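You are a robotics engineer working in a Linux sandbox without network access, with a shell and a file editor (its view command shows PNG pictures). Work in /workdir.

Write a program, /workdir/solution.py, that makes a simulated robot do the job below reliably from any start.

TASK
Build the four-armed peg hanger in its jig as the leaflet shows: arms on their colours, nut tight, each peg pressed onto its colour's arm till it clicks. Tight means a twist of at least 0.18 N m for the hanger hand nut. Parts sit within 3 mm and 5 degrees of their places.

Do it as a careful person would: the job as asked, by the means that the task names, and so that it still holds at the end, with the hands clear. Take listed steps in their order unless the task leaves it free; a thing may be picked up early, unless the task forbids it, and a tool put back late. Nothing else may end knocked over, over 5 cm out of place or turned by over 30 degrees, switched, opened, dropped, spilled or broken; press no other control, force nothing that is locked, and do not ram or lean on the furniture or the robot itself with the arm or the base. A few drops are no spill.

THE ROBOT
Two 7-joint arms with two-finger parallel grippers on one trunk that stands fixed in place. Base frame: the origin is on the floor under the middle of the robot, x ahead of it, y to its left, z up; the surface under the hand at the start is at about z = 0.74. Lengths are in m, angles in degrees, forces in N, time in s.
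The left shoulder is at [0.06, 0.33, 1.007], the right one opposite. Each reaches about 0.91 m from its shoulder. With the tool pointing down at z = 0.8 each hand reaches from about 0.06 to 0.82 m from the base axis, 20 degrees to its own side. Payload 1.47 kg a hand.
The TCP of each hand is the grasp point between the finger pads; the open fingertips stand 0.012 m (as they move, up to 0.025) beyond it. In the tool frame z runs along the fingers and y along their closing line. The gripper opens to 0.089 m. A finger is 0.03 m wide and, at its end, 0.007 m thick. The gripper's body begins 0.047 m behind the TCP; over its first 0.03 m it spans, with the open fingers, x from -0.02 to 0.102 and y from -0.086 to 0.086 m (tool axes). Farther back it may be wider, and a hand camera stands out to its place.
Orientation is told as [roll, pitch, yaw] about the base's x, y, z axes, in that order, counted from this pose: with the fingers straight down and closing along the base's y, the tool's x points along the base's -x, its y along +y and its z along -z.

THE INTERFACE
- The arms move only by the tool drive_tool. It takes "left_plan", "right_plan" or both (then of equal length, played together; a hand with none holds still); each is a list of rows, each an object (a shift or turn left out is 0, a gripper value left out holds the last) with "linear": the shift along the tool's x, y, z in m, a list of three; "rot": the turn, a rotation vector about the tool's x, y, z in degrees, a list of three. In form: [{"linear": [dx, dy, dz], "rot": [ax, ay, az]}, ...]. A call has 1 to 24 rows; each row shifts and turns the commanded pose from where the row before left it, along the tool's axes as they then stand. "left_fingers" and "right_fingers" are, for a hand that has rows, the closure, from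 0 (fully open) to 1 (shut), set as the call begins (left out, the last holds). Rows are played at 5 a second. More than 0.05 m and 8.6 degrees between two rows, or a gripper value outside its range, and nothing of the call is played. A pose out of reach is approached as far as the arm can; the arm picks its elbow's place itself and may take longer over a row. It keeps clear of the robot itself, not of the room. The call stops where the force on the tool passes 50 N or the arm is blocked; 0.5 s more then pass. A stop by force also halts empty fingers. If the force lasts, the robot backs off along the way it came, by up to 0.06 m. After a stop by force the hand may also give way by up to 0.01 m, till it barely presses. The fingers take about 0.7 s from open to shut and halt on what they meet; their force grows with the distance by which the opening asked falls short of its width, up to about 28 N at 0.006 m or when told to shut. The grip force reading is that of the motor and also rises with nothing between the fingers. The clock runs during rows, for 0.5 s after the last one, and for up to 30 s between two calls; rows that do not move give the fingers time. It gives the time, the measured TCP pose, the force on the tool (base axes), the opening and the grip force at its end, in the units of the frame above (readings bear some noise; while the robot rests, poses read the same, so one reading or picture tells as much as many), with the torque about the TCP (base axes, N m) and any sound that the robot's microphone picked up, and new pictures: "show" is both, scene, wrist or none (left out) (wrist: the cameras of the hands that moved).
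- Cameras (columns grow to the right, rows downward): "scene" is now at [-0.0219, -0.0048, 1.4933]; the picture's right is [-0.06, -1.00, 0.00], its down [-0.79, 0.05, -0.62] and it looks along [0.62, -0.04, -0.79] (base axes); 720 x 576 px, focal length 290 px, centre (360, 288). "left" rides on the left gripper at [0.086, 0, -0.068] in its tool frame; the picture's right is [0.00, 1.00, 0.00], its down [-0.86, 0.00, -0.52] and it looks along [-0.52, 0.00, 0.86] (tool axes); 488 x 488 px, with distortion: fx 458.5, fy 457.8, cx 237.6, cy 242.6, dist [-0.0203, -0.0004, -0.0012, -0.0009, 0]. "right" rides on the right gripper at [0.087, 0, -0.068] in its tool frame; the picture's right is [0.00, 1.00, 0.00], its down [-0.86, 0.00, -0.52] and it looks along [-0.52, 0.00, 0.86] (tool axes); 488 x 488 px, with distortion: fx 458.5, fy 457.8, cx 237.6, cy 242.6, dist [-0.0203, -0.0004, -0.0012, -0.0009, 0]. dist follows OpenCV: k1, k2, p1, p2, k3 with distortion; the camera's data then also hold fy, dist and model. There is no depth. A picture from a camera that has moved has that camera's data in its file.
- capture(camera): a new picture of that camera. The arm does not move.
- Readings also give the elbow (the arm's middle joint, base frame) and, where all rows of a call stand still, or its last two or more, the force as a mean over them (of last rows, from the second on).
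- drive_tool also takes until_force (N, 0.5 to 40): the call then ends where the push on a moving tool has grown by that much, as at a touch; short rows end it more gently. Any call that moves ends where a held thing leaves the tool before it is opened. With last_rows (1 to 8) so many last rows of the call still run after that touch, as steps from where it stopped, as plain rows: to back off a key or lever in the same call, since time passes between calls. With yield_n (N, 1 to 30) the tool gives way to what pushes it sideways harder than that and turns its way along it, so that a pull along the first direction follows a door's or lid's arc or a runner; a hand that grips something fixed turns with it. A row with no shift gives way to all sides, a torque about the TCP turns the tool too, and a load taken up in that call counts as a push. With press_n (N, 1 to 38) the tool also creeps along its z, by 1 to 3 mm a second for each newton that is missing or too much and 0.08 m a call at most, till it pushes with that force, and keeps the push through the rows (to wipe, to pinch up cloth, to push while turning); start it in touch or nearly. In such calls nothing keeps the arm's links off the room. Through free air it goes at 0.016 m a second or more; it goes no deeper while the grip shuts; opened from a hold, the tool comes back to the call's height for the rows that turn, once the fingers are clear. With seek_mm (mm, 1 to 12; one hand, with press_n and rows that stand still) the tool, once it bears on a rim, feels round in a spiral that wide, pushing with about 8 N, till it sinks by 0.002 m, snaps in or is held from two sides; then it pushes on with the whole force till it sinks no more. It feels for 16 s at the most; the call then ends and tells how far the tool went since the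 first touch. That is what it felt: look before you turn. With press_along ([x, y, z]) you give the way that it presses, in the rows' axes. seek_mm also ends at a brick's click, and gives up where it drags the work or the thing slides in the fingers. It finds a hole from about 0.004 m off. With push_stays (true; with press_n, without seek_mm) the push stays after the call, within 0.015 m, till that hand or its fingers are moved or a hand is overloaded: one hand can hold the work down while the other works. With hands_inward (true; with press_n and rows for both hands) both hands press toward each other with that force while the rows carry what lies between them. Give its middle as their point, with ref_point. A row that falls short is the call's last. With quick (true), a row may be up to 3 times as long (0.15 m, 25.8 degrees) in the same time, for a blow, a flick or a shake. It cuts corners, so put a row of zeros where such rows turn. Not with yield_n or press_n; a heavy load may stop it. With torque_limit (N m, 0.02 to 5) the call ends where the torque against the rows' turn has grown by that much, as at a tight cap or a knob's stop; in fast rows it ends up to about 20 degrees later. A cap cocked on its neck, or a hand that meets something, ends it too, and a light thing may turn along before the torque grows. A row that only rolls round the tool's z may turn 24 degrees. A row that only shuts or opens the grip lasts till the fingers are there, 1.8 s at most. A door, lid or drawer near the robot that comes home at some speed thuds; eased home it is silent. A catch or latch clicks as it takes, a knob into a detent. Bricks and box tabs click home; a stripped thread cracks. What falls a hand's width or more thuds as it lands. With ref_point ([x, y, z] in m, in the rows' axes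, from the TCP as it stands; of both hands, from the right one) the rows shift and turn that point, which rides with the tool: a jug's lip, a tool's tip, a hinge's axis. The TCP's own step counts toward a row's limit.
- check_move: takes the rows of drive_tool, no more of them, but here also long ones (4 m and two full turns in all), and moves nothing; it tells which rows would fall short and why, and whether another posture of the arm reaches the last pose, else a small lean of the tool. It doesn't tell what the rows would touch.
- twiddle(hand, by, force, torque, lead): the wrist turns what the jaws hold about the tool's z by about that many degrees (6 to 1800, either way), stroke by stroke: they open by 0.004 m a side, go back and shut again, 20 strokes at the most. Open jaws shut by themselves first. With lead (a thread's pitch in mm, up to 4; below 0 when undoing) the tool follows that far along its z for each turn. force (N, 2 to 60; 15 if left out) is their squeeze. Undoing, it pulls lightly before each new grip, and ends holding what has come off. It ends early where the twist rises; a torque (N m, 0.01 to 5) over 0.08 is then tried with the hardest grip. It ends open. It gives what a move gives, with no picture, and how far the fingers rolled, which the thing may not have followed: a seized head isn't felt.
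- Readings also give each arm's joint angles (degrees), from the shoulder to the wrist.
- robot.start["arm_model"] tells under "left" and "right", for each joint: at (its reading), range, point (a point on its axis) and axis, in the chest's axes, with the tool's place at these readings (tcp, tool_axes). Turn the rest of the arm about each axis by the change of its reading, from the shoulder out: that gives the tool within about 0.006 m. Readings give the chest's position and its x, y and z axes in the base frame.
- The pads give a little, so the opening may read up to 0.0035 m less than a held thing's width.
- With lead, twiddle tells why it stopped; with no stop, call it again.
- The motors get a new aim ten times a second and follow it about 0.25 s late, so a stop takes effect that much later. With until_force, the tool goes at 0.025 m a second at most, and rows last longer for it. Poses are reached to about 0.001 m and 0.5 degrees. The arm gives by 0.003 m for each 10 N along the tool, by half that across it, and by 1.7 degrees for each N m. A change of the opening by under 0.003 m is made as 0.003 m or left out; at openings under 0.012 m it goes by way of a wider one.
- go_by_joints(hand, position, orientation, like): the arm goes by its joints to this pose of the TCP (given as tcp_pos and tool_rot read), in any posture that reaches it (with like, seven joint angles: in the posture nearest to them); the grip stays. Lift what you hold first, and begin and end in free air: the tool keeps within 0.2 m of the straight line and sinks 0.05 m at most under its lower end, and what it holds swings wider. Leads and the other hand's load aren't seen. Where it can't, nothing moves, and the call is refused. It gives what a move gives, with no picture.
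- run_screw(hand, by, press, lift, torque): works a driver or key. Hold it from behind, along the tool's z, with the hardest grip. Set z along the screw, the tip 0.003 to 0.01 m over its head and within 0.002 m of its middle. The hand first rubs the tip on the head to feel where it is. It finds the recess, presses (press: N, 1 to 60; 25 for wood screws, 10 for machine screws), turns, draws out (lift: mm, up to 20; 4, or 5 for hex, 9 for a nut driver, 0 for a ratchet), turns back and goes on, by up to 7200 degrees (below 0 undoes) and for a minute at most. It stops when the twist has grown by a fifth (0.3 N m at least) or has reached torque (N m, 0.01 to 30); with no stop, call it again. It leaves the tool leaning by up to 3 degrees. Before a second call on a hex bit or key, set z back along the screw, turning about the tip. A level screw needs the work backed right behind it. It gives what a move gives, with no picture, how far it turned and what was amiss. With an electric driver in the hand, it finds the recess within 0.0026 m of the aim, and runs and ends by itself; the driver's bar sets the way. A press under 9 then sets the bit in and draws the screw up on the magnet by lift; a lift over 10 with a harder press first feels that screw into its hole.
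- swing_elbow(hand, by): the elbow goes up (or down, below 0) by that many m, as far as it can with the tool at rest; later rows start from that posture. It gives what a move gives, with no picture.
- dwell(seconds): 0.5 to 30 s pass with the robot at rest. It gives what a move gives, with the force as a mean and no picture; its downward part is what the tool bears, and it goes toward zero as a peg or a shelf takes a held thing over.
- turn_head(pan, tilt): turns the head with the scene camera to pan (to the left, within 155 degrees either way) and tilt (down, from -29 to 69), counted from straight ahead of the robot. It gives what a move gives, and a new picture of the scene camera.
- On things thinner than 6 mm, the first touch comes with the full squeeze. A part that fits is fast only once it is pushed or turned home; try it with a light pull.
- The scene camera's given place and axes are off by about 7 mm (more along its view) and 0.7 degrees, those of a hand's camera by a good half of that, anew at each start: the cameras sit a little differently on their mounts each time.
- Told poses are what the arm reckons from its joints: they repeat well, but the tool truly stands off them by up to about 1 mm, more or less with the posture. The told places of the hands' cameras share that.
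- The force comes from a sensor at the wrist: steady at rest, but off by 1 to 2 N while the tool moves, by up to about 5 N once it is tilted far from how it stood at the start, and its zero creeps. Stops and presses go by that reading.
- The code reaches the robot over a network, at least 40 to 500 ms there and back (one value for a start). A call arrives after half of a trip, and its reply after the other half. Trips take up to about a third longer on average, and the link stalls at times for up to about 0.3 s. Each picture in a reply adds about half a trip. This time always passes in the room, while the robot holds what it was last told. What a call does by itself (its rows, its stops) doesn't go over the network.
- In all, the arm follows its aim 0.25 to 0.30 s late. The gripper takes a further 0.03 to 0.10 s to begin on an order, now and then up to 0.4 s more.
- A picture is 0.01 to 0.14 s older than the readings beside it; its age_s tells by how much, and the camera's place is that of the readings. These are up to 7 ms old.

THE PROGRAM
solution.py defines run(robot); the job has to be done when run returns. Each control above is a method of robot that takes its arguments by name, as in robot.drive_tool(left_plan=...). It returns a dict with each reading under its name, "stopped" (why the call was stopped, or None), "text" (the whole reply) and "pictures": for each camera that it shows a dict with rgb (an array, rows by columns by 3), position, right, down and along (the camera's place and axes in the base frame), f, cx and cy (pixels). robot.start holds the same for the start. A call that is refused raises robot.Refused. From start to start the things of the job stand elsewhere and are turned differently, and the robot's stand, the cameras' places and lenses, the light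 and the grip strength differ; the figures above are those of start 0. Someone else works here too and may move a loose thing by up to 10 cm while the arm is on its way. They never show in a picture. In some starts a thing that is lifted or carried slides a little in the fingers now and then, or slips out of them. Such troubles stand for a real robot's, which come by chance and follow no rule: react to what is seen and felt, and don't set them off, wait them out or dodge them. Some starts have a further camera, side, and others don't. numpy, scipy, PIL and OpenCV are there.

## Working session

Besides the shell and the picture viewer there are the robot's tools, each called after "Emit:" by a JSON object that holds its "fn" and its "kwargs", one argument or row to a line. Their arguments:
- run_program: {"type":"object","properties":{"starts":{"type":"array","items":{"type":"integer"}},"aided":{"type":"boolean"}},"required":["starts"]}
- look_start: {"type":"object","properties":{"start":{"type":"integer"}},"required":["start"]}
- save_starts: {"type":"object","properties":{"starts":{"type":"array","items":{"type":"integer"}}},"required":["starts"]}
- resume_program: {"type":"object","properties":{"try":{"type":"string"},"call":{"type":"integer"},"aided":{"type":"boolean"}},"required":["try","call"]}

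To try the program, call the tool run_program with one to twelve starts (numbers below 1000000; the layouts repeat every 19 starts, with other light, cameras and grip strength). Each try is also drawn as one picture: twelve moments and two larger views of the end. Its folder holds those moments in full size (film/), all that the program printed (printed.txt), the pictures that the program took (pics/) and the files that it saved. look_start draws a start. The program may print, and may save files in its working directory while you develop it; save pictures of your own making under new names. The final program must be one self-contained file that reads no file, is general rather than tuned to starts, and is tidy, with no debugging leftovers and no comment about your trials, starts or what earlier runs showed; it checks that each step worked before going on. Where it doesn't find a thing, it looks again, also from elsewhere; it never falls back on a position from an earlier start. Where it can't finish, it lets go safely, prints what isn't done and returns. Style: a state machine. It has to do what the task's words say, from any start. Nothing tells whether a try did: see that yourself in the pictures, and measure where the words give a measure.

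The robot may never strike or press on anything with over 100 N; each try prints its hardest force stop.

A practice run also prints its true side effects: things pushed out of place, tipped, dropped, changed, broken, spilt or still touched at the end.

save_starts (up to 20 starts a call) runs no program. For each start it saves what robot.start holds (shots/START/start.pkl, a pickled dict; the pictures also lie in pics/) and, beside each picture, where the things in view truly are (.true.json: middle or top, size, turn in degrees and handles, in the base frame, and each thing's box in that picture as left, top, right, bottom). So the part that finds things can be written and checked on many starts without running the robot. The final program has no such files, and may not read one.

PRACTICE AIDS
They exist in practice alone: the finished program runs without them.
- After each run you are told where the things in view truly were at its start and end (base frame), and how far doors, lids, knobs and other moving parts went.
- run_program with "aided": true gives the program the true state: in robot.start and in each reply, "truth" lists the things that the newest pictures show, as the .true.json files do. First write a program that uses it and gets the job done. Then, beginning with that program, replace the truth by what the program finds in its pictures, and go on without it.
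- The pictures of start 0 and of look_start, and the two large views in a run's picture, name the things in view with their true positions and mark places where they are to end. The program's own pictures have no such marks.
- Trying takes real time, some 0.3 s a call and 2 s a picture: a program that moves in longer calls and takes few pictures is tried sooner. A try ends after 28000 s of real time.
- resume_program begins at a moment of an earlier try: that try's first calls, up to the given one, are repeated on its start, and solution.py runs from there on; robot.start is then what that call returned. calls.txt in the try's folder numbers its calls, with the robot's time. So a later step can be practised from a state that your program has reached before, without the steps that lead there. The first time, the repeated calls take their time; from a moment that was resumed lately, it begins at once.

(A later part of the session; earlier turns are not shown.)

View /workdir/pics/m.png

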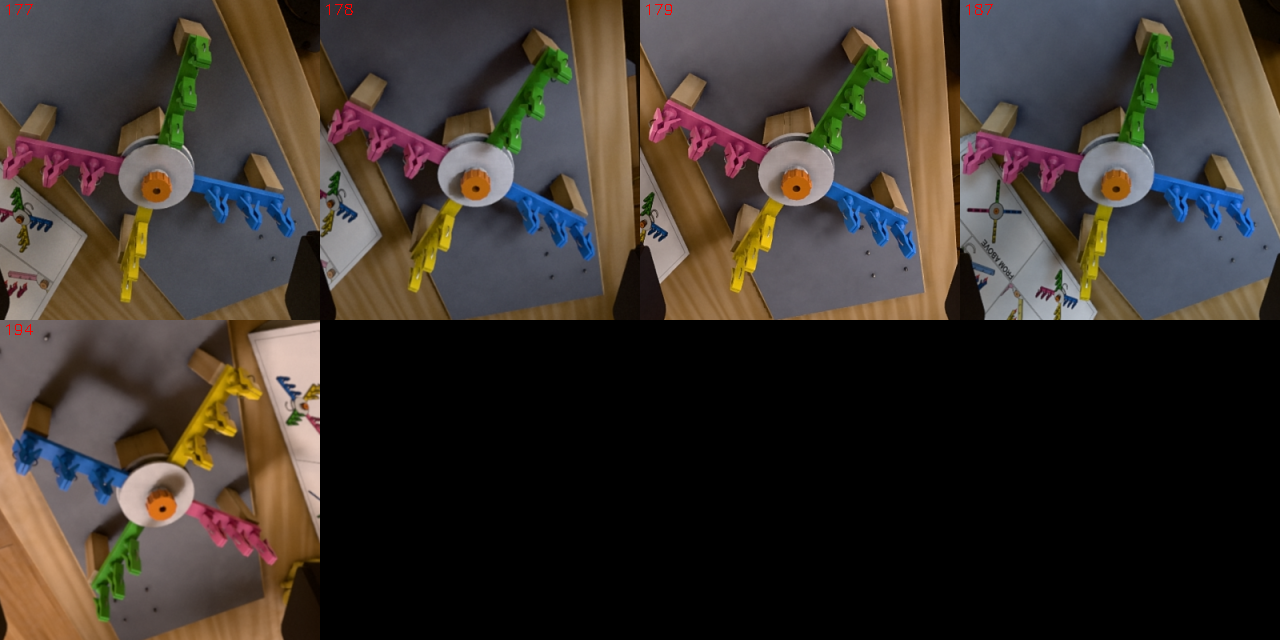

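```bash
cd /workdir && sed -n 1,60p src/g_job.py && sed -n 170,236p src/g_job.py && sed -n 256,650p src/g_job.py
```

```text
# ---------------------------------------------------------------- the job

OVERVIEW = [(0.08, 0.03), (0.08, 0.27), (-0.12, 0.31)]      # spots to look at, on a hand's own side
OUTSKIRTS = [(-0.16, 0.0), (0.22, 0.1), (0.2, 0.42), (-0.05, 0.48)]
NEAR, FAR = 0.19, 0.44      # distances to look from
NUT_TORQUE, NUT_PITCH = 0.27, 1.5       # N m, and mm for each turn
ASIDE = 24 * MM         # how far from its arm a peg is held to be seen
STRAIGHT = 2 * MM       # how far an arm's outer stud may lie off its line
EMPTY = 6 * MM          # shut fingers hold nothing under this opening
ATTEMPTS = 20           # for each part

# how far off its seat a part is aimed, by the number of misses
PROBES = np.array([(0, 0), (0, 0), (1.5, 0), (-1.5, 0), (0, 0), (0, 1.3), (0, -1.3), (2.8, 0), (-2.8, 0)]) * MM


class Job:
    """The state machine. Each state is a method that returns the next state, or None at the end."""

    def __init__(self, robot):
        self.hands = [Hand(robot, name) for name in ('right', 'left')]
        self.world = World()
        self.calibrated = False
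        self.part = None        # the part being worked on
        self.places = None      # the poses in which it may sit, on its landmark
        self.seat = None        # the one chosen
        self.hand = None        # the hand and the grasp for it
        self.grasp = None
        self.way = None         # along which it is to be pushed
        self.crowded = None     # another part, if this one is only to be taken out of its way
        self.holding = False
        self.unloaded = None    # the force reading before the part touched its seat
        self.trouble = None
        self.attempts = Counter()
        self.hindrances = Counter()     # how often the fingers met something on their way to a part
        self.misses = Counter()         # how often a part did not go onto its seat
        self.corrections = Counter()    # how often an arm was taken to be straightened

    @property
    def seats(self):
        return [] if self.crowded else self.world.landmark(self.part).pose @ self.places

    @property
    def held(self):
        """The pose of the part in the hand."""
        return self.hand.pose @ inverse(self.grasp.pose)

    def run(self):
        state = self.find_jig
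        while state:
            try:
                state = state()
            except TROUBLES as trouble:
                print(f'{self.part or "jig"}: {trouble}')
                self.trouble = trouble
                self.attempts[self.part] += 1
                state = self.recover if self.attempts[self.part] < ATTEMPTS else self.give_up

    # ------------------------------------------------------------ moving and looking
        return self.next_step

    # ------------------------------------------------------------ states: choosing and finding a part

    def next_step(self):
        """Choose the next part and its seats, in the leaflet's order."""
        world, self.crowded = self.world, None
        loose = world.loose()
        if not loose:
            return self.realign
        first = loose[0]
        alike = [part for part in loose
                 if part.shape is first.shape and (part.shape is ARM or part.colour == first.colour)]
        missing = [part for part in alike if part.pose is None]
        if missing:
            self.part = missing[0]
            return self.search
        if first.shape is ARM:
            self.part = self.choose_arm(alike)
            seats = arm_seat(self.part.colour)[None]
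        elif first.shape is PEG:
            self.part, seats = self.choose_peg(alike)
        else:
            self.part = first
            height = ARM_TOP if first is world.plate else PLATE_TOP
            seats = np.array([shift(z=height) @ turn('z', yaw) for yaw in range(0, 360, 30)])
        self.places = inverse(world.landmark(self.part).pose) @ seats
        if first is world.plate:
            return self.check_arms
        return self.plan if self.part.inspected else self.examine

    def choose_arm(self, arms):
        """The arm that lies nearest to the seats of the others, so that none of them comes to lie over it."""
        def clearance(arm):
            lines = [apply(arm_seat(other.colour), ARM.cloud[::9]) for other in arms if other is not arm]
            return min((np.linalg.norm(line[:, :2] - arm.pose[:2, 3], axis=1).min() for line in lines), default=0)
        return min(arms, key=lambda arm: clearance(arm) + (lean(arm.pose) > 60 and clearance(arm) > ARM.size))

    def choose_peg(self, pegs):
        """The peg for the next free stud, out of the easiest way to share the studs among the pegs.

        The studs are taken from the hub outward, unless the hand has to lean far over the inner ones to reach the last.
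        """
        arm = self.world.arms[pegs[0].colour]
        seats = [np.array([arm.pose @ shift(x * MM, 0, ARM_TOP) @ turn('z', yaw) for yaw in (0, 180)]) for x in STUDS]
        steep = np.array([grasp.pose for grasp in GRASPS[PEG] if lean(grasp.pose) > 155])
        if min(hand.strain(seats[-1][:, None] @ steep).min() for hand in self.hands) > 1:
            seats.reverse()
        seats = [seat for seat in seats if all(gap(seat[0], peg.pose)[0] > 15 * MM for peg in self.world.pegs_on(arm))]
        costs = []
        for peg in pegs:
            relief = self.world.relief(peg)
            options = pick_options(self.hands, peg, relief)
            costs.append([getattr(direct_option(peg, options, seat, relief), 'cost', 30 if options else 60)
                          for seat in seats])
        order = min(itertools.permutations(range(len(pegs))),
                    key=lambda order: sum(costs[peg][stud] * 0.99 ** stud for stud, peg in enumerate(order)))
        return pegs[order[0]], seats[0]

    def examine(self):
        """Measure the part from close by."""
        part = self.part
        if self.inspect(part, apply(part.pose, part.shape.cloud)):
            return self.plan
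        raise Lost('it is not where it was')

    def search(self):

    # ------------------------------------------------------------ states: moving a part

    def plan(self):
        """Choose the hand and the grasp: straight to the seat if possible, else by way of the board.

        Where there is no room for the fingers, a peg in the way is set aside first, or the part is pushed clear.
        """
        part, relief = self.part, self.world.relief(self.part)
        options, undercut = pick_options(self.hands, part, relief), self.world.undercut(part)
        if undercut.covers(part.pose, part.shape.cloud):
            lifted = raised(part.pose, FIRST_LIFT)
            options = [option for option in options[:40]
                       if way_out(option.hand, lifted @ option.grasp.pose, option.grasp, part, undercut)]
        hindered = self.hindrances[part] > 1
        cramped = not options or self.attempts[part] < ATTEMPTS // 2 and (options[0].cost > DARING or hindered)
        if cramped and not self.crowded and all(gap(part.pose, pin)[0] > 3 * MM for pin in RACK):
            neighbours = [peg for peg in self.world.pegs_around(part) if self.attempts[peg] < 2]
            if neighbours and (part.shape is PEG or self.attempts[part] > 3):
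                self.crowded, self.part = part, neighbours[0]
                return self.once_more()
            shove = best_shove(self.hands, part, undercut, 0 if hindered else choice(options))
            if shove:
                self.hand, self.grasp, self.way = shove
                return self.shove
        best = direct_option(part, options, self.seats, relief)
        if options and (best is None or best.cost > options[0].cost + 12):
            stops = self.stops(relief)
            ways = [option._replace(cost=option.cost + 6 + best_stopover(option.hand, option.grasp, *stops, relief)[0])
                    for option in options[:60]]
            best = min(ways + [best] * bool(best), key=lambda option: option.cost)
        if best is None or best.cost == np.inf:
            raise Lost('no grasp reaches it')
        _, self.hand, self.grasp = best
        return self.pick

    def stops(self, relief):
        """Where the part may be laid down, and at what cost: not beside a part that it is to make room for."""
        poses, costs = stopovers(self.hands, self.part, self.seats, relief)
        if self.crowded:
            costs += 30 * (np.linalg.norm(poses[:, :2, 3] - self.crowded.pose[:2, 3], axis=1) < 130 * MM)
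        return poses, costs

    def shove(self):
        """Push the part a little way over the table, toward where it can be gripped."""
        part, hand = self.part, self.hand
        self.sight_part()
        self.reach()
        start = hand.pose
        part.shoves.append((part.pose[:3, 3], self.way))
        hand.touch(frame(self.way + PUSH_GAP * unit(self.way)) @ hand.aimed, 4, 2 * MM)
        part.pose, part.inspected = frame((hand.pose - start)[:3, 3]) @ part.pose, False
        hand.move([backed(hand.aimed, self.grasp.approach)], rest=1)
        self.hindrances[part] = 0
        return self.once_more()

    def once_more(self):
        self.attempts[self.part] += 1
        return self.examine if self.attempts[self.part] < ATTEMPTS else self.give_up

    def pick(self):
        """Grip the part and lift it."""
        part, hand, grasp = self.part, self.hand, self.grasp
        if not self.sight_part():
            raise Lost('it is not where it was')
        self.reach()
        self.close()
        error = step_between(part.pose @ grasp.pose, hand.pose) * (1, 0, 1, 0, 1, 0)
        grasp = grasp._replace(pose=grasp.pose @ nudge(error))
        self.grasp = rolled(grasp, hand.opening) if grasp.askew else grasp
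        self.holding = True
        part.forget()
        way = way_out(hand, raised(hand.aimed, FIRST_LIFT), self.grasp, part, self.world.undercut(part))
        if not way or hand.touch(raised(hand.aimed, FIRST_LIFT), 12, 5 * MM):
            self.hindrances[part] += 1
            self.let_go()
            raise Lost('it is caught')
        for pose in way:
            hand.move([pose], row_shift=SECOND_LIFT, rest=1)
        self.check_hold(hand.look())
        return self.deliver

    def sight_part(self):
        """Go to just above the part and measure its place from there. Tells whether it was seen."""
        part, hand, grasp = self.part, self.hand, self.grasp
        self.travel(hand, backed(part.pose @ grasp.pose, grasp.approach), grasp.opening)
        fit = self.world.measure(part, part.pose, part.doubt, [hand.look()])
        if fit.count < 20 or fit.support < (0.5 if fit.count < 70 else 0.4) or gap(fit.pose, part.pose)[0] > 5 * MM:
            return False
        part.pose = fit.pose
        return True

    def reach(self):
        """Go the last stretch to the part."""
        hand, goal = self.hand, self.part.pose @ self.grasp.pose
        hand.move([backed(goal, 22 * MM)], rest=1)
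        hand.settle(backed(goal, 22 * MM), 0.6 * MM)
        if not hand.touch(goal, 5):
            hand.settle(goal, 0.5 * MM)
        elif gap(hand.pose, goal)[0] > (2.5 + 1.5 * min(2, self.hindrances[self.part])) * MM:
            self.hindrances[self.part] += 1
            hand.move([backed(goal, self.grasp.approach)])
            raise Lost('the fingers met something on the way to it')

    def close(self):
        """Shut the fingers, and see by their opening that they hold the part."""
        hand, grasp = self.hand, self.grasp
        hand.grip(0)
        if not (8 * MM if grasp.askew else grasp.width - 3.5 * MM) < hand.opening < grasp.width + 2.5 * MM:
            self.part.failed_grasps.append(grasp)
            hand.grip(grasp.opening)
            raise Lost('the fingers did not close on it')

    def check_hold(self, picture):
        """See how the part sits between the fingers. Tells how far it has moved there."""
        part, hand = self.part, self.hand
        if hand.opening < EMPTY:
            raise Dropped('the fingers are empty')
        guess, roll = picture.tool @ inverse(self.grasp.pose), 10 if self.grasp.askew else 0.4
        pads = picture.tool @ shift(z=fingertip(hand.opening) - 8 * MM)
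        sideways = 1.5 + 4 * abs(picture.tool[2, 0]) if part.shape is PEG else 4
        steady = self.world.measure(part, guess, spread((0.3, 1, 0.3), (roll, 0.4, 0.5)), [picture], axes=pads)
        slid = self.world.measure(part, guess, spread((sideways, 1, 5), (roll, 8, 0.5)), [picture], axes=pads,
                                  reaches=(24, 14, 8, 4, 2))
        unsure = part.shape is PEG and gap(guess, slid.pose)[0] < 2.2 * MM
        fit = slid if slid.support > steady.support + 0.12 and not unsure else steady
        if fit.support < 0.45:
            return 0.0
        self.grasp = self.grasp._replace(pose=inverse(fit.pose) @ picture.tool)
        return gap(guess, fit.pose)[0]

    def deliver(self):
        """Carry the part to just over its seat, if the grasp allows, and see part and seat in one picture.

        A peg is held a little aside for that, as it does not stand out against its arm.
        """
        part, hand, world = self.part, self.hand, self.world
        for _ in range(4):
            cost, seat = best_seat(hand, part, self.grasp, self.seats, world.relief())
            if cost == np.inf:
                break
            overs = [seat @ shift(0, side * ASIDE * (part.shape is PEG), part.shape.entry + 8 * MM) @ self.grasp.pose
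                     for side in (1, -1)]
            self.travel(hand, max(overs, key=lambda pose: hand.posture(pose).spare))
            picture = hand.look()
            if self.check_hold(picture) < 1.5 * MM:
                self.seat = self.sight_seat(seat, picture)
                return self.insert
        return self.set_down

    def sight_seat(self, seat, picture):
        """A seat where a picture shows it, going by the thing that the held part is to be put on."""
        part, world = self.part, self.world
        mark, held = world.landmark(part), picture.tool @ inverse(self.grasp.pose)
        place, blinds = inverse(mark.pose) @ seat, [(part.colour, apply(held, block)) for block in part.shape.blocks]
        if part.shape is PEG:
            if not world.follow(mark, [picture], blinds) and not self.misses[part]:
                raise self.miss('its arm is not where it was')
            return mark.pose @ place
        fit = world.measure(mark, mark.pose, spread((2, 2, 0.1), (0.1, 0.1, 2)), [picture], blinds, reaches=(10, 5, 2))
        return fit.pose @ place if fit.support > 0.7 and fit.count > 25 else seat

    def set_down(self):
        """Lay the part on a free spot of the board, to take it anew."""
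        self.lay_aside()
        return self.next_step if self.crowded else self.once_more()

    def lay_aside(self):
        hand, relief = self.hand, self.world.relief()
        cost, pose = best_stopover(hand, self.grasp, *self.stops(relief), relief)
        if cost == np.inf:
            raise Trouble('there is no place to lay it down')
        self.travel(hand, raised(pose, 20 * MM) @ self.grasp.pose)
        self.check_hold(hand.look())
        hand.move([raised(pose, 8 * MM) @ self.grasp.pose])
        if hand.touch(raised(hand.aimed, -15 * MM), 2, 2 * MM) and lean(pose) > 10:
            hand.move([raised(hand.aimed, 2 * MM)])
        self.leave()
        start, opening = hand.aimed, hand.opening
        for step in range(1, SLIP_STEPS + 1):
            hand.drive([slipped(start, step)], rest=1, opening=opening + step * SLIP_OPENING)
        self.draw_back()

    def leave(self):
        """Note that the held part stays where it is."""
        part = self.part
        part.pose, part.doubt, part.inspected = self.held, spread(1.5, 3), False
        self.holding = False

    def let_go(self):
        self.leave()
        self.open_up(RELEASE_OPENING)

    def open_up(self, extra):
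        self.hand.grip(self.hand.opening + extra)
        self.draw_back()

    def draw_back(self):
        hand = self.hand
        hand.move([backed(hand.aimed, 14 * MM)], row_shift=7 * MM)
        hand.move([backed(hand.aimed, APPROACH - 14 * MM)], rest=1)

    # ------------------------------------------------------------ states: fitting a part

    def height(self):
        """How far the held part is over its seat."""
        return self.held[2, 3] - self.seat[2, 3]

    def miss(self, what):
        self.misses[self.part] += 1
        return Trouble(what)

    def insert(self):
        """Lower the part onto its pins, bolt or stud."""
        part, hand = self.part, self.hand
        probe = shift(*PROBES[self.misses[part] % len(PROBES)], part.shape.entry + 2 * MM)
        over = self.seat @ probe @ self.grasp.pose
        hand.move([over], rest=1)
        hand.settle(over, 0.3 * MM)
        hand.clicked, self.unloaded = False, hand.force
        hand.touch(raised(hand.aimed, -part.shape.entry - 8 * MM), 4, 2.5 * MM)
        if part.shape is PEG:
            return self.press_home
        if part.shape is NUT:
            return self.tighten
        if self.height() > 2 * MM:
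            raise self.miss('it does not go down')
        self.let_go()
        return self.verify

    def press_home(self):
        """Press the peg until it clicks. One that does not click but holds against a light pull is looked at."""
        part, hand = self.part, self.hand
        if self.height() > 1.5 * MM:
            hand.press(self.held, self.height() + 3 * MM, 18 if self.misses[part] < 4 else 30, self.unloaded)
        if hand.clicked:
            self.holding, part.pose, part.seat = False, self.seat, self.seat
            if np.linalg.norm(self.seat[:2, 3]) > ARM_RADIUS + np.mean(STUDS[1:]) * MM:
                return self.straighten
            self.open_up(RELEASE_OPENING)
            return self.next_step
        if hand.touch(raised(hand.aimed, 12 * MM), 8):
            self.let_go()
            return self.verify
        raise self.miss('it does not click')

    def straighten(self):
        """Lead an arm by its outer peg to both ends of the play that the hub has in the jig, and back to the middle.

        An arm that is askew on the hub slips into line at one of the ends.
        """
        hand, start = self.hand, self.hand.pose
        x, y = (turn('z', -SEATS[self.part.colour]) @ self.held)[:2, 3]
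        for angle in (HUB_PLAY, -HUB_PLAY, 0):
            goal = turn('z', angle - np.degrees(np.arctan2(y, x))) @ start
            if not hand.touch(goal, 5, 1.5 * MM):
                hand.settle(goal)
        self.open_up(SPARE_OPENING)
        return self.next_step

    def tighten(self):
        """Run the nut down until it takes the torque."""
        part, hand = self.part, self.hand
        hand.drive([raised(hand.aimed, -2.5 * MM)])
        self.holding, part.pose, part.doubt = False, self.seat, spread(1.5, 3)
        for _ in range(4):
            hand.call('twiddle', hand=hand.name, by=1800, force=15, torque=NUT_TORQUE, lead=NUT_PITCH)
            tight = 'rose to the torque' in hand.reply['text']
            if tight:
                break
        hand.move([backed(hand.aimed)], rest=1)
        if not tight:
            raise Lost('it does not get tight')
        return self.verify

    def verify(self):
        """See that the part sits as it should."""
        if not self.sits(self.part, self.seat, [self.hand.look()]):
            raise Lost('it does not sit right')
        return self.next_step

    def check_arms(self):
        """See that all arms are still on their seats, before the plate covers them."""
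        pictures = self.views(self.nearest_hand(np.zeros(3)), (0, 0, 0), FAR, 2)
        for arm in self.world.arms.values():
            if not self.sits(arm, arm.seat, pictures):
                self.part = arm
                arm.forget()
                raise Lost('it is off its seat')
        return self.examine

    def sits(self, part, seat, pictures):
        """Whether the pictures, or else closer ones, show a part on a seat. If so, that is noted."""
        for closer in (False, True):
            pictures = self.close_views(apply(seat, part.shape.cloud)) if closer else pictures
            fit = self.world.measure(part, seat, spread((2, 2, 0.5), (0.3, 0.3, 3)), pictures)
            distance, angle = gap(seat, fit.pose)
            if fit.support > 0.7 and fit.count > 25 and distance < 2.5 * MM and (angle < 1.5 or part.shape is not ARM):
                part.seat, part.pose = seat, level(fit.pose, seat[2, 3])
                return True
        return False

    def realign(self):
        """Measure anew where the jig stands and how the arms lie on it, as both give to a push."""
        world = self.world
        pictures = self.views(self.hand if self.holding else self.nearest_hand(np.zeros(3)), (0, 0, 0), FAR, 3)
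        fit = world.measure(world.posts, np.eye(4), spread((20, 20, 0.3), (0.1, 0.1, 3)), pictures,
                            reaches=(40, 40, 24, 24, 14, 8, 4, 2))
        if fit.support > 0.5 and fit.count > 120:
            for hand in self.hands:
                hand.jig = hand.jig @ level(fit.pose, 0)
            for picture in pictures:
                picture.develop()
        for arm in world.arms.values():
            if arm.seat is not None:
                world.follow(arm, pictures)
        if self.holding:
            return self.deliver
        return self.next_step if world.loose() else self.review

    def review(self):
        """See that the arms lie on their lines; if they do not, take the worst one by an outer peg."""
        askew = [arm for arm in self.world.arms.values() if off_line(arm) > STRAIGHT and self.corrections[arm] < 3]
        if not askew:
            return self.withdraw
        arm = max(askew, key=off_line)
        self.corrections[arm] += 1
        for peg in self.world.pegs_on(arm)[:0:-1]:
            for option in pick_options(self.hands, peg, self.world.relief(peg)):
                if is_square(option.grasp) and option.cost < DARING:
                    self.part, self.hand, self.grasp = peg, option.hand, option.grasp
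                    self.travel(self.hand, backed(peg.pose @ self.grasp.pose), self.grasp.opening)
                    self.reach()
                    self.close()
                    return self.straighten
        return self.review

    # ------------------------------------------------------------ states: trouble, and the end

    def recover(self):
        """Back away, drop what is no longer known, and go on from there."""
        part, trouble, self.trouble = self.part, self.trouble, None
        if self.holding and (isinstance(trouble, Dropped) or self.hand.opening < EMPTY):
            self.holding = False
            part.last_seen = self.held[:3, 3]
        elif isinstance(trouble, Lost) and part.seat is None:
            if not part.inspected:
                part.forget()
            part.inspected = False
        for hand in self.hands:
            if not self.holding and hand.reading('grip_force') > 10:
                hand.grip(hand.opening + RELEASE_OPENING)
            if hand.pose[2, 3] < 0.12:
                clear = raised(hand.aimed, 25 * MM) if self.holding else backed(hand.aimed, 30 * MM)
                hand.drive([clear], row_shift=10 * MM)
        if not self.calibrated:
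            return self.find_jig
        if isinstance(trouble, Blocked):
            return self.realign
        if self.holding:
            return {1: self.realign, 4: self.set_down}.get(self.misses[part], self.deliver)
        return self.take_stock if self.attempts[part] % 4 == 0 else self.next_step

    def give_up(self):
        """Put down what is held: on a free spot, or else on whatever is under it."""
        for put_down in (self.lay_aside, self.lower):
            try:
                if self.holding:
                    put_down()
            except TROUBLES as trouble:
                print(f'{self.part}: {trouble}')
        return self.withdraw

    def lower(self):
        self.hand.touch(raised(self.hand.aimed, TABLE_Z - self.hand.aimed[2, 3]), 3, 10 * MM)
        self.let_go()

    def withdraw(self):
        """Take the hands clear and tell what is not done."""
        for hand in self.hands:
            try:
                if not hand.parked:
                    self.park(hand)
            except TROUBLES as trouble:
                print(trouble)
        undone = [str(part) for part in self.world.loose()]
        print('Not fitted: ' + ', '.join(undone) if undone else 'The hanger is built.')
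        return None


def run(robot):
    Job(robot).run()
```

Emit:
{"fn": "run_program", "kwargs": {
  "starts": [180,182,184,191,198]
}}

```text
start 180: the program ran to its end; ended at 1439 s after 800 calls; force stops 0; side effects: none; picture: runs/035_start180/film.png
truly, at the start (base frame, m): pink hanger arm middle [0.521, -0.265, 0.762], turned 0.0 degrees; yellow hanger arm middle [0.622, 0.057, 0.757], turned -98.0 degrees; blue hanger arm middle [0.521, 0.205, 0.762], turned 0.0 degrees; green hanger arm middle [0.475, -0.172, 0.762], turned 170.0 degrees; hanger clamp plate middle [0.525, 0.363, 0.758], turned -103.0 degrees; hanger hand nut middle [0.364, -0.431, 0.748], turned 8.0 degrees; pink hanger peg middle [0.399, -0.273, 0.782], turned 0.0 degrees; pink hanger peg middle [0.399, 0.155, 0.782], turned 0.0 degrees; pink hanger peg middle [0.341, -0.331, 0.782], turned 0.0 degrees; yellow hanger peg middle [0.341, 0.213, 0.782], turned 0.0 degrees; yellow hanger peg middle [0.341, -0.215, 0.782], turned 0.0 degrees; yellow hanger peg middle [0.399, 0.271, 0.782], turned 0.0 degrees; blue hanger peg middle [0.399, 0.213, 0.782], turned 0.0 degrees; blue hanger peg middle [0.341, 0.271, 0.782], turned 0.0 degrees; blue hanger peg middle [0.399, -0.215, 0.782], turned 0.0 degrees; green hanger peg middle [0.341, -0.273, 0.782], turned 0.0 degrees
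truly, at the end (base frame, m): pink hanger arm middle [0.524, -0.092, 0.847], turned -45.0 degrees; yellow hanger arm middle [0.524, 0.034, 0.847], turned 45.0 degrees; blue hanger arm middle [0.398, 0.033, 0.847], turned 135.0 degrees; green hanger arm middle [0.399, -0.091, 0.847], turned -134.0 degrees; hanger clamp plate middle [0.461, -0.029, 0.856], turned 113.0 degrees; hanger hand nut middle [0.461, -0.029, 0.871], turned -152.0 degrees; pink hanger peg middle [0.542, -0.11, 0.877], turned -45.0 degrees; pink hanger peg middle [0.513, -0.082, 0.877], turned -46.0 degrees; pink hanger peg middle [0.57, -0.138, 0.877], turned -45.0 degrees; yellow hanger peg middle [0.542, 0.052, 0.877], turned 45.0 degrees; yellow hanger peg middle [0.571, 0.08, 0.877], turned 45.0 degrees; yellow hanger peg middle [0.514, 0.023, 0.877], turned 45.0 degrees; blue hanger peg middle [0.38, 0.051, 0.877], turned -44.0 degrees; blue hanger peg middle [0.352, 0.079, 0.877], turned -45.0 degrees; blue hanger peg middle [0.409, 0.023, 0.877], turned 136.0 degrees; green hanger peg middle [0.381, -0.11, 0.877], turned 45.0 degrees
pink peg: it does not click
green peg: it does not click
green peg: it does not click
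The hanger is built.

start 182: the program ran to its end; ended at 1336 s after 690 calls; force stops 0; side effects: none; picture: runs/035_start182/film.png
truly, at the start (base frame, m): pink hanger arm middle [0.621, -0.215, 0.762], turned 0.0 degrees; yellow hanger arm middle [0.621, 0.2, 0.762], turned 0.0 degrees; blue hanger arm middle [0.621, 0.255, 0.762], turned 0.0 degrees; green hanger arm middle [0.621, -0.16, 0.762], turned 0.0 degrees; hanger clamp plate middle [0.688, 0.397, 0.761], turned 94.0 degrees; hanger hand nut middle [0.61, -0.332, 0.762], turned 135.0 degrees; pink hanger peg middle [0.499, -0.223, 0.782], turned 0.0 degrees; pink hanger peg middle [0.499, 0.205, 0.782], turned 0.0 degrees; pink hanger peg middle [0.441, -0.281, 0.782], turned 0.0 degrees; yellow hanger peg middle [0.441, 0.263, 0.782], turned 0.0 degrees; yellow hanger peg middle [0.441, -0.165, 0.782], turned 0.0 degrees; yellow hanger peg middle [0.499, 0.321, 0.782], turned 0.0 degrees; blue hanger peg middle [0.499, 0.263, 0.782], turned 0.0 degrees; blue hanger peg middle [0.441, 0.321, 0.782], turned 0.0 degrees; blue hanger peg middle [0.499, -0.165, 0.782], turned 0.0 degrees; green hanger peg middle [0.441, -0.223, 0.782], turned 0.0 degrees
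truly, at the end (base frame, m): pink hanger arm middle [0.624, -0.042, 0.847], turned -45.0 degrees; yellow hanger arm middle [0.624, 0.084, 0.847], turned 45.0 degrees; blue hanger arm middle [0.499, 0.083, 0.847], turned 136.0 degrees; green hanger arm middle [0.499, -0.041, 0.847], turned -134.0 degrees; hanger clamp plate middle [0.562, 0.021, 0.856], turned -36.0 degrees; hanger hand nut middle [0.561, 0.021, 0.871], turned -46.0 degrees; pink hanger peg middle [0.642, -0.06, 0.877], turned -45.0 degrees; pink hanger peg middle [0.614, -0.032, 0.877], turned -44.0 degrees; pink hanger peg middle [0.671, -0.088, 0.877], turned 135.0 degrees; yellow hanger peg middle [0.642, 0.102, 0.877], turned 46.0 degrees; yellow hanger peg middle [0.67, 0.13, 0.877], turned 46.0 degrees; yellow hanger peg middle [0.613, 0.073, 0.877], turned 46.0 degrees; blue hanger peg middle [0.481, 0.101, 0.877], turned -45.0 degrees; blue hanger peg middle [0.452, 0.129, 0.877], turned -45.0 degrees; blue hanger peg middle [0.509, 0.073, 0.877], turned -44.0 degrees; green hanger peg middle [0.482, -0.059, 0.877], turned 46.0 degrees
green peg: it does not click
The hanger is built.

start 184: the program ran to its end; ended at 1364 s after 742 calls; force stops 0; side effects: none; picture: runs/035_start184/film.png
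truly, at the start (base frame, m): pink hanger arm middle [0.571, -0.265, 0.762], turned 0.0 degrees; yellow hanger arm middle [0.571, 0.15, 0.762], turned 0.0 degrees; blue hanger arm middle [0.571, 0.205, 0.762], turned 0.0 degrees; green hanger arm middle [0.571, -0.21, 0.762], turned 0.0 degrees; hanger clamp plate middle [0.527, 0.363, 0.758], turned -9.0 degrees; hanger hand nut middle [0.473, -0.439, 0.748], turned -31.0 degrees; pink hanger peg middle [0.449, -0.273, 0.782], turned 0.0 degrees; pink hanger peg middle [0.449, 0.155, 0.782], turned 0.0 degrees; pink hanger peg middle [0.391, -0.331, 0.782], turned 0.0 degrees; yellow hanger peg middle [0.391, 0.213, 0.782], turned 0.0 degrees; yellow hanger peg middle [0.391, -0.215, 0.782], turned 0.0 degrees; yellow hanger peg middle [0.449, 0.271, 0.782], turned 0.0 degrees; blue hanger peg middle [0.449, 0.213, 0.782], turned 0.0 degrees; blue hanger peg middle [0.391, 0.271, 0.782], turned 0.0 degrees; blue hanger peg middle [0.449, -0.215, 0.782], turned 0.0 degrees; green hanger peg middle [0.391, -0.273, 0.782], turned 0.0 degrees
truly, at the end (base frame, m): pink hanger arm middle [0.574, -0.093, 0.847], turned -45.0 degrees; yellow hanger arm middle [0.574, 0.032, 0.847], turned 45.0 degrees; blue hanger arm middle [0.449, 0.032, 0.847], turned 135.0 degrees; green hanger arm middle [0.449, -0.093, 0.847], turned -135.0 degrees; hanger clamp plate middle [0.511, -0.03, 0.856], turned 1.0 degrees; hanger hand nut middle [0.511, -0.03, 0.871], turned 166.0 degrees; pink hanger peg middle [0.592, -0.111, 0.877], turned -45.0 degrees; pink hanger peg middle [0.564, -0.083, 0.877], turned -44.0 degrees; pink hanger peg middle [0.621, -0.139, 0.877], turned -45.0 degrees; yellow hanger peg middle [0.592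, 0.05, 0.877], turned 46.0 degrees; yellow hanger peg middle [0.62, 0.079, 0.877], turned 46.0 degrees; yellow hanger peg middle [0.564, 0.022, 0.877], turned 46.0 degrees; blue hanger peg middle [0.431, 0.05, 0.877], turned -44.0 degrees; blue hanger peg middle [0.402, 0.078, 0.877], turned -45.0 degrees; blue hanger peg middle [0.459, 0.022, 0.877], turned 135.0 degrees; green hanger peg middle [0.431, -0.111, 0.877], turned 45.0 degrees
green arm: it is not where it was
pink peg: it does not click
blue peg: it does not click
green peg: it does not click
The hanger is built.

start 191: the program ran to its end; ended at 1171 s after 637 calls; force stops 0; side effects: none; picture: runs/035_start191/film.png
truly, at the start (base frame, m): pink hanger arm middle [0.6, -0.339, 0.762], turned 159.0 degrees; yellow hanger arm middle [0.571, 0.1, 0.762], turned 0.0 degrees; blue hanger arm middle [0.632, 0.169, 0.762], turned 177.0 degrees; green hanger arm middle [0.393, -0.069, 0.762], turned 117.0 degrees; hanger clamp plate middle [0.667, 0.272, 0.759], turned -74.0 degrees; hanger hand nut middle [0.559, -0.444, 0.762], turned 108.0 degrees; pink hanger peg middle [0.449, -0.323, 0.782], turned 0.0 degrees; pink hanger peg middle [0.449, 0.105, 0.782], turned 0.0 degrees; pink hanger peg middle [0.391, -0.381, 0.782], turned 0.0 degrees; yellow hanger peg middle [0.391, 0.163, 0.782], turned 0.0 degrees; yellow hanger peg middle [0.391, -0.265, 0.782], turned 0.0 degrees; yellow hanger peg middle [0.449, 0.221, 0.782], turned 0.0 degrees; blue hanger peg middle [0.449, 0.163, 0.782], turned 0.0 degrees; blue hanger peg middle [0.391, 0.221, 0.782], turned 0.0 degrees; blue hanger peg middle [0.449, -0.265, 0.782], turned 0.0 degrees; green hanger peg middle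 [0.391, -0.323, 0.782], turned 0.0 degrees
truly, at the end (base frame, m): pink hanger arm middle [0.574, -0.143, 0.847], turned -45.0 degrees; yellow hanger arm middle [0.574, -0.017, 0.847], turned 45.0 degrees; blue hanger arm middle [0.449, -0.018, 0.847], turned 135.0 degrees; green hanger arm middle [0.449, -0.142, 0.847], turned -135.0 degrees; hanger clamp plate middle [0.511, -0.08, 0.856], turned -146.0 degrees; hanger hand nut middle [0.511, -0.08, 0.871], turned -154.0 degrees; pink hanger peg middle [0.564, -0.133, 0.877], turned -45.0 degrees; pink hanger peg middle [0.621, -0.189, 0.877], turned -44.0 degrees; pink hanger peg middle [0.592, -0.161, 0.877], turned -45.0 degrees; yellow hanger peg middle [0.592, 0.001, 0.877], turned 45.0 degrees; yellow hanger peg middle [0.62, 0.03, 0.877], turned 45.0 degrees; yellow hanger peg middle [0.564, -0.027, 0.877], turned 45.0 degrees; blue hanger peg middle [0.431, 0.0, 0.877], turned -45.0 degrees; blue hanger peg middle [0.403, 0.029, 0.877], turned -45.0 degrees; blue hanger peg middle [0.459, -0.028, 0.877], turned 136.0 degrees; green hanger peg middle [0.431, -0.16, 0.877], turned 45.0 degrees
The hanger is built.

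start 198: the program ran to its end; ended at 1441 s after 745 calls; force stops 0; side effects: none; picture: runs/035_start198/film.png
truly, at the start (base frame, m): pink hanger arm middle [0.717, -0.306, 0.762], turned 168.0 degrees; yellow hanger arm middle [0.671, 0.1, 0.762], turned 0.0 degrees; blue hanger arm middle [0.671, 0.155, 0.762], turned 0.0 degrees; green hanger arm middle [0.748, -0.162, 0.762], turned 84.0 degrees; hanger clamp plate middle [0.606, 0.308, 0.759], turned 84.0 degrees; hanger hand nut middle [0.598, -0.382, 0.762], turned -32.0 degrees; pink hanger peg middle [0.549, -0.323, 0.782], turned 0.0 degrees; pink hanger peg middle [0.549, 0.105, 0.782], turned 0.0 degrees; pink hanger peg middle [0.491, -0.381, 0.782], turned 0.0 degrees; yellow hanger peg middle [0.491, 0.163, 0.782], turned 0.0 degrees; yellow hanger peg middle [0.491, -0.265, 0.782], turned 0.0 degrees; yellow hanger peg middle [0.549, 0.221, 0.782], turned 0.0 degrees; blue hanger peg middle [0.549, 0.163, 0.782], turned 0.0 degrees; blue hanger peg middle [0.491, 0.221, 0.782], turned 0.0 degrees; blue hanger peg middle [0.549, -0.265, 0.782], turned 0.0 degrees; green hanger peg middle [0.491, -0.323, 0.782], turned 0.0 degrees
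truly, at the end (base frame, m): yellow hanger arm middle [0.674, -0.017, 0.847], turned 45.0 degrees; blue hanger arm middle [0.55, -0.017, 0.847], turned 135.0 degrees; green hanger arm middle [0.55, -0.142, 0.847], turned -135.0 degrees; hanger clamp plate middle [0.612, -0.079, 0.856], turned -51.0 degrees; yellow hanger peg middle [0.692, 0.001, 0.877], turned -135.0 degrees; yellow hanger peg middle [0.721, 0.03, 0.877], turned 45.0 degrees; blue hanger peg middle [0.532, 0.001, 0.877], turned -45.0 degrees; blue hanger peg middle [0.503, 0.029, 0.877], turned -45.0 degrees; blue hanger peg middle [0.56, -0.027, 0.877], turned -45.0 degrees; green hanger peg middle [0.532, -0.16, 0.877], turned 45.0 degrees; green hanger peg middle [0.504, -0.188, 0.877], turned -134.0 degrees; green hanger peg middle [0.56, -0.131, 0.877], turned 45.0 degrees
yellow arm: it does not go down
yellow peg: it does not click
The hanger is built.
```

```bash
cd /workdir && python3 dev/ends.py 035; md5sum solution.py; cat runs/03[45]_*/printed.txt | sed 's/^[a-z]* \(clamp \)\?[a-z]*: //' | sort | uniq -c; echo ---; cat runs/03[2345]_*/printed.txt | sed 's/^[a-z]* \(clamp \)\?[a-z]*: //' | sort | uniq -c; grep -l "left the fingers" runs/03[2345]_*/printed.txt; grep -n "left the fingers" -B6 -A2 src/c_robot.py
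```

```text
49e1aae896bbedd2107a61a5222e3da0  solution.py
     10 The hanger is built.
     19 it does not click
      1 it does not go down
      2 it is not where it was
      1 it left the fingers
---
     26 The hanger is built.
     40 it does not click
      2 it does not go down
      5 it is not where it was
      8 it left the fingers
runs/033_start168/printed.txt
runs/033_start172/printed.txt
runs/033_start173/printed.txt
runs/033_start176/printed.txt
runs/034_start178/printed.txt
160-        if stopped:
161-            self.aim = self.told()
162-        elif np.linalg.norm(self.reading('force')) < 3:
163-            self.aim = self.told() if distance > 6 * MM or angle > 3 or control == 'twiddle' else \
164-                self.aim @ nudge(0.35 * step_between(self.aim, self.told()))
165-        if stopped and 'left the tool' in stopped:
166:            raise Dropped('it left the fingers')
167-        return stopped
168-
```

View /workdir/pics/m.png

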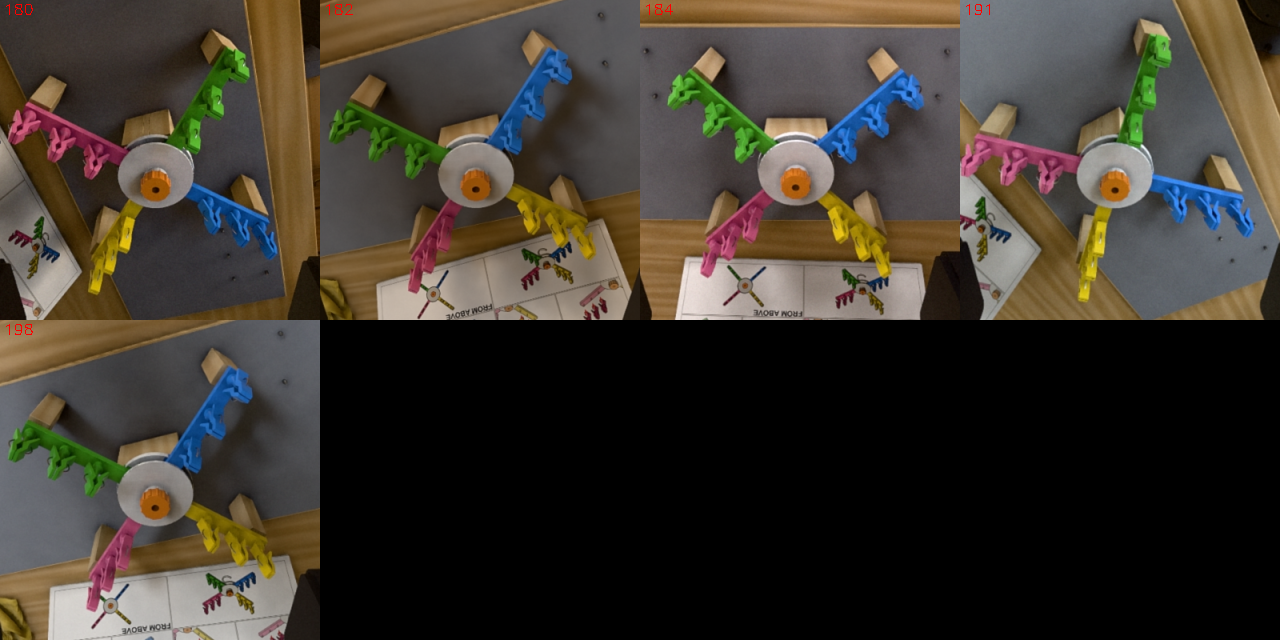

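View /workdir/runs/035_start198/film.png

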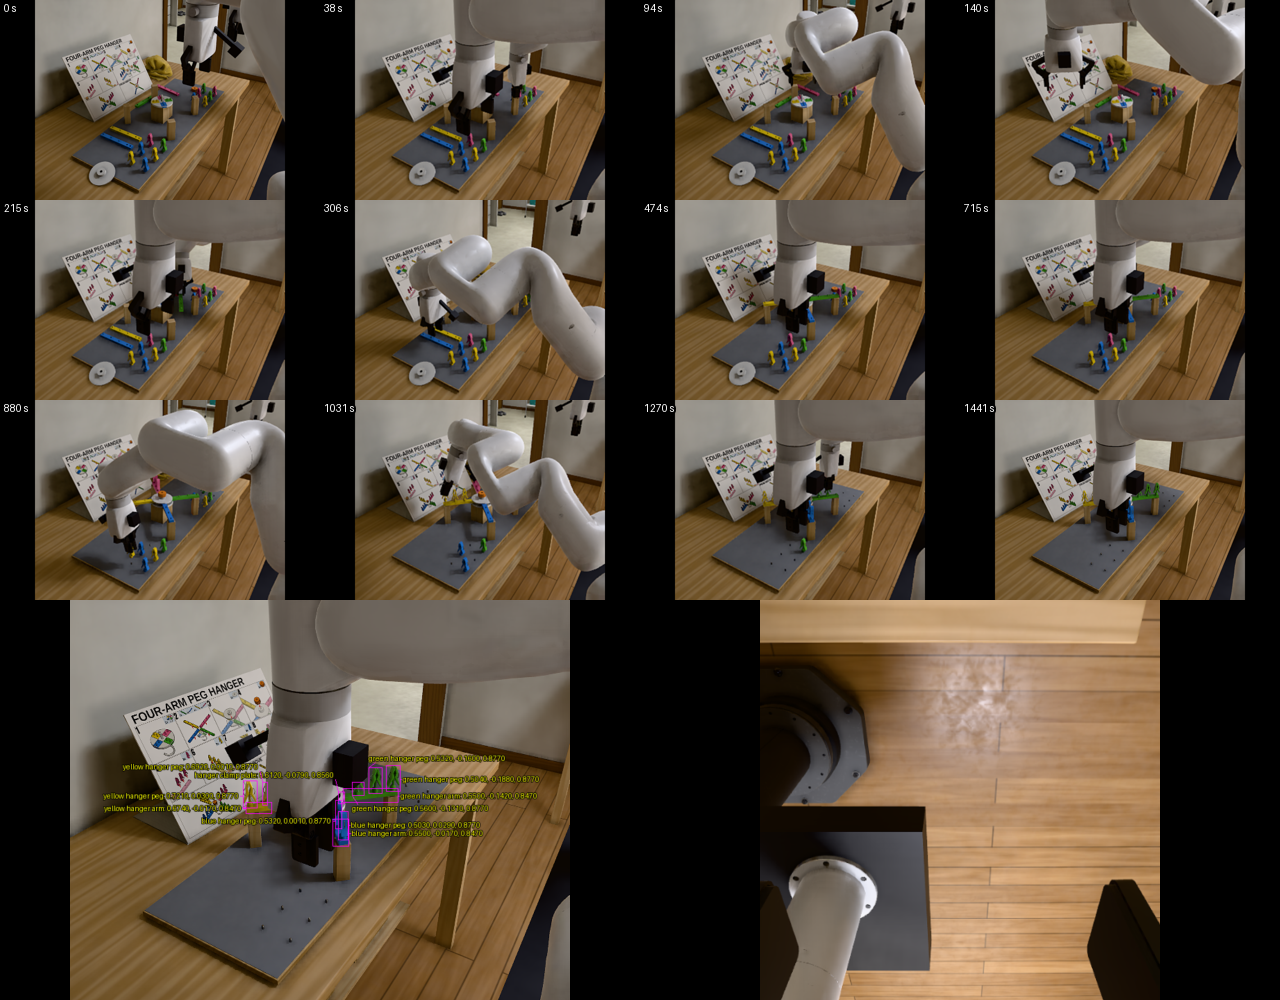

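```bash
cd /workdir && rm -f solution_final_backup.txt && md5sum solution.py && python3 -m py_compile solution.py && cmp solution.py runs/035_start198/solution.py && echo same && grep -nE "open\(|truth|pickle|imwrite|imread" solution.py
```

```text
49e1aae896bbedd2107a61a5222e3da0  solution.py
same
```

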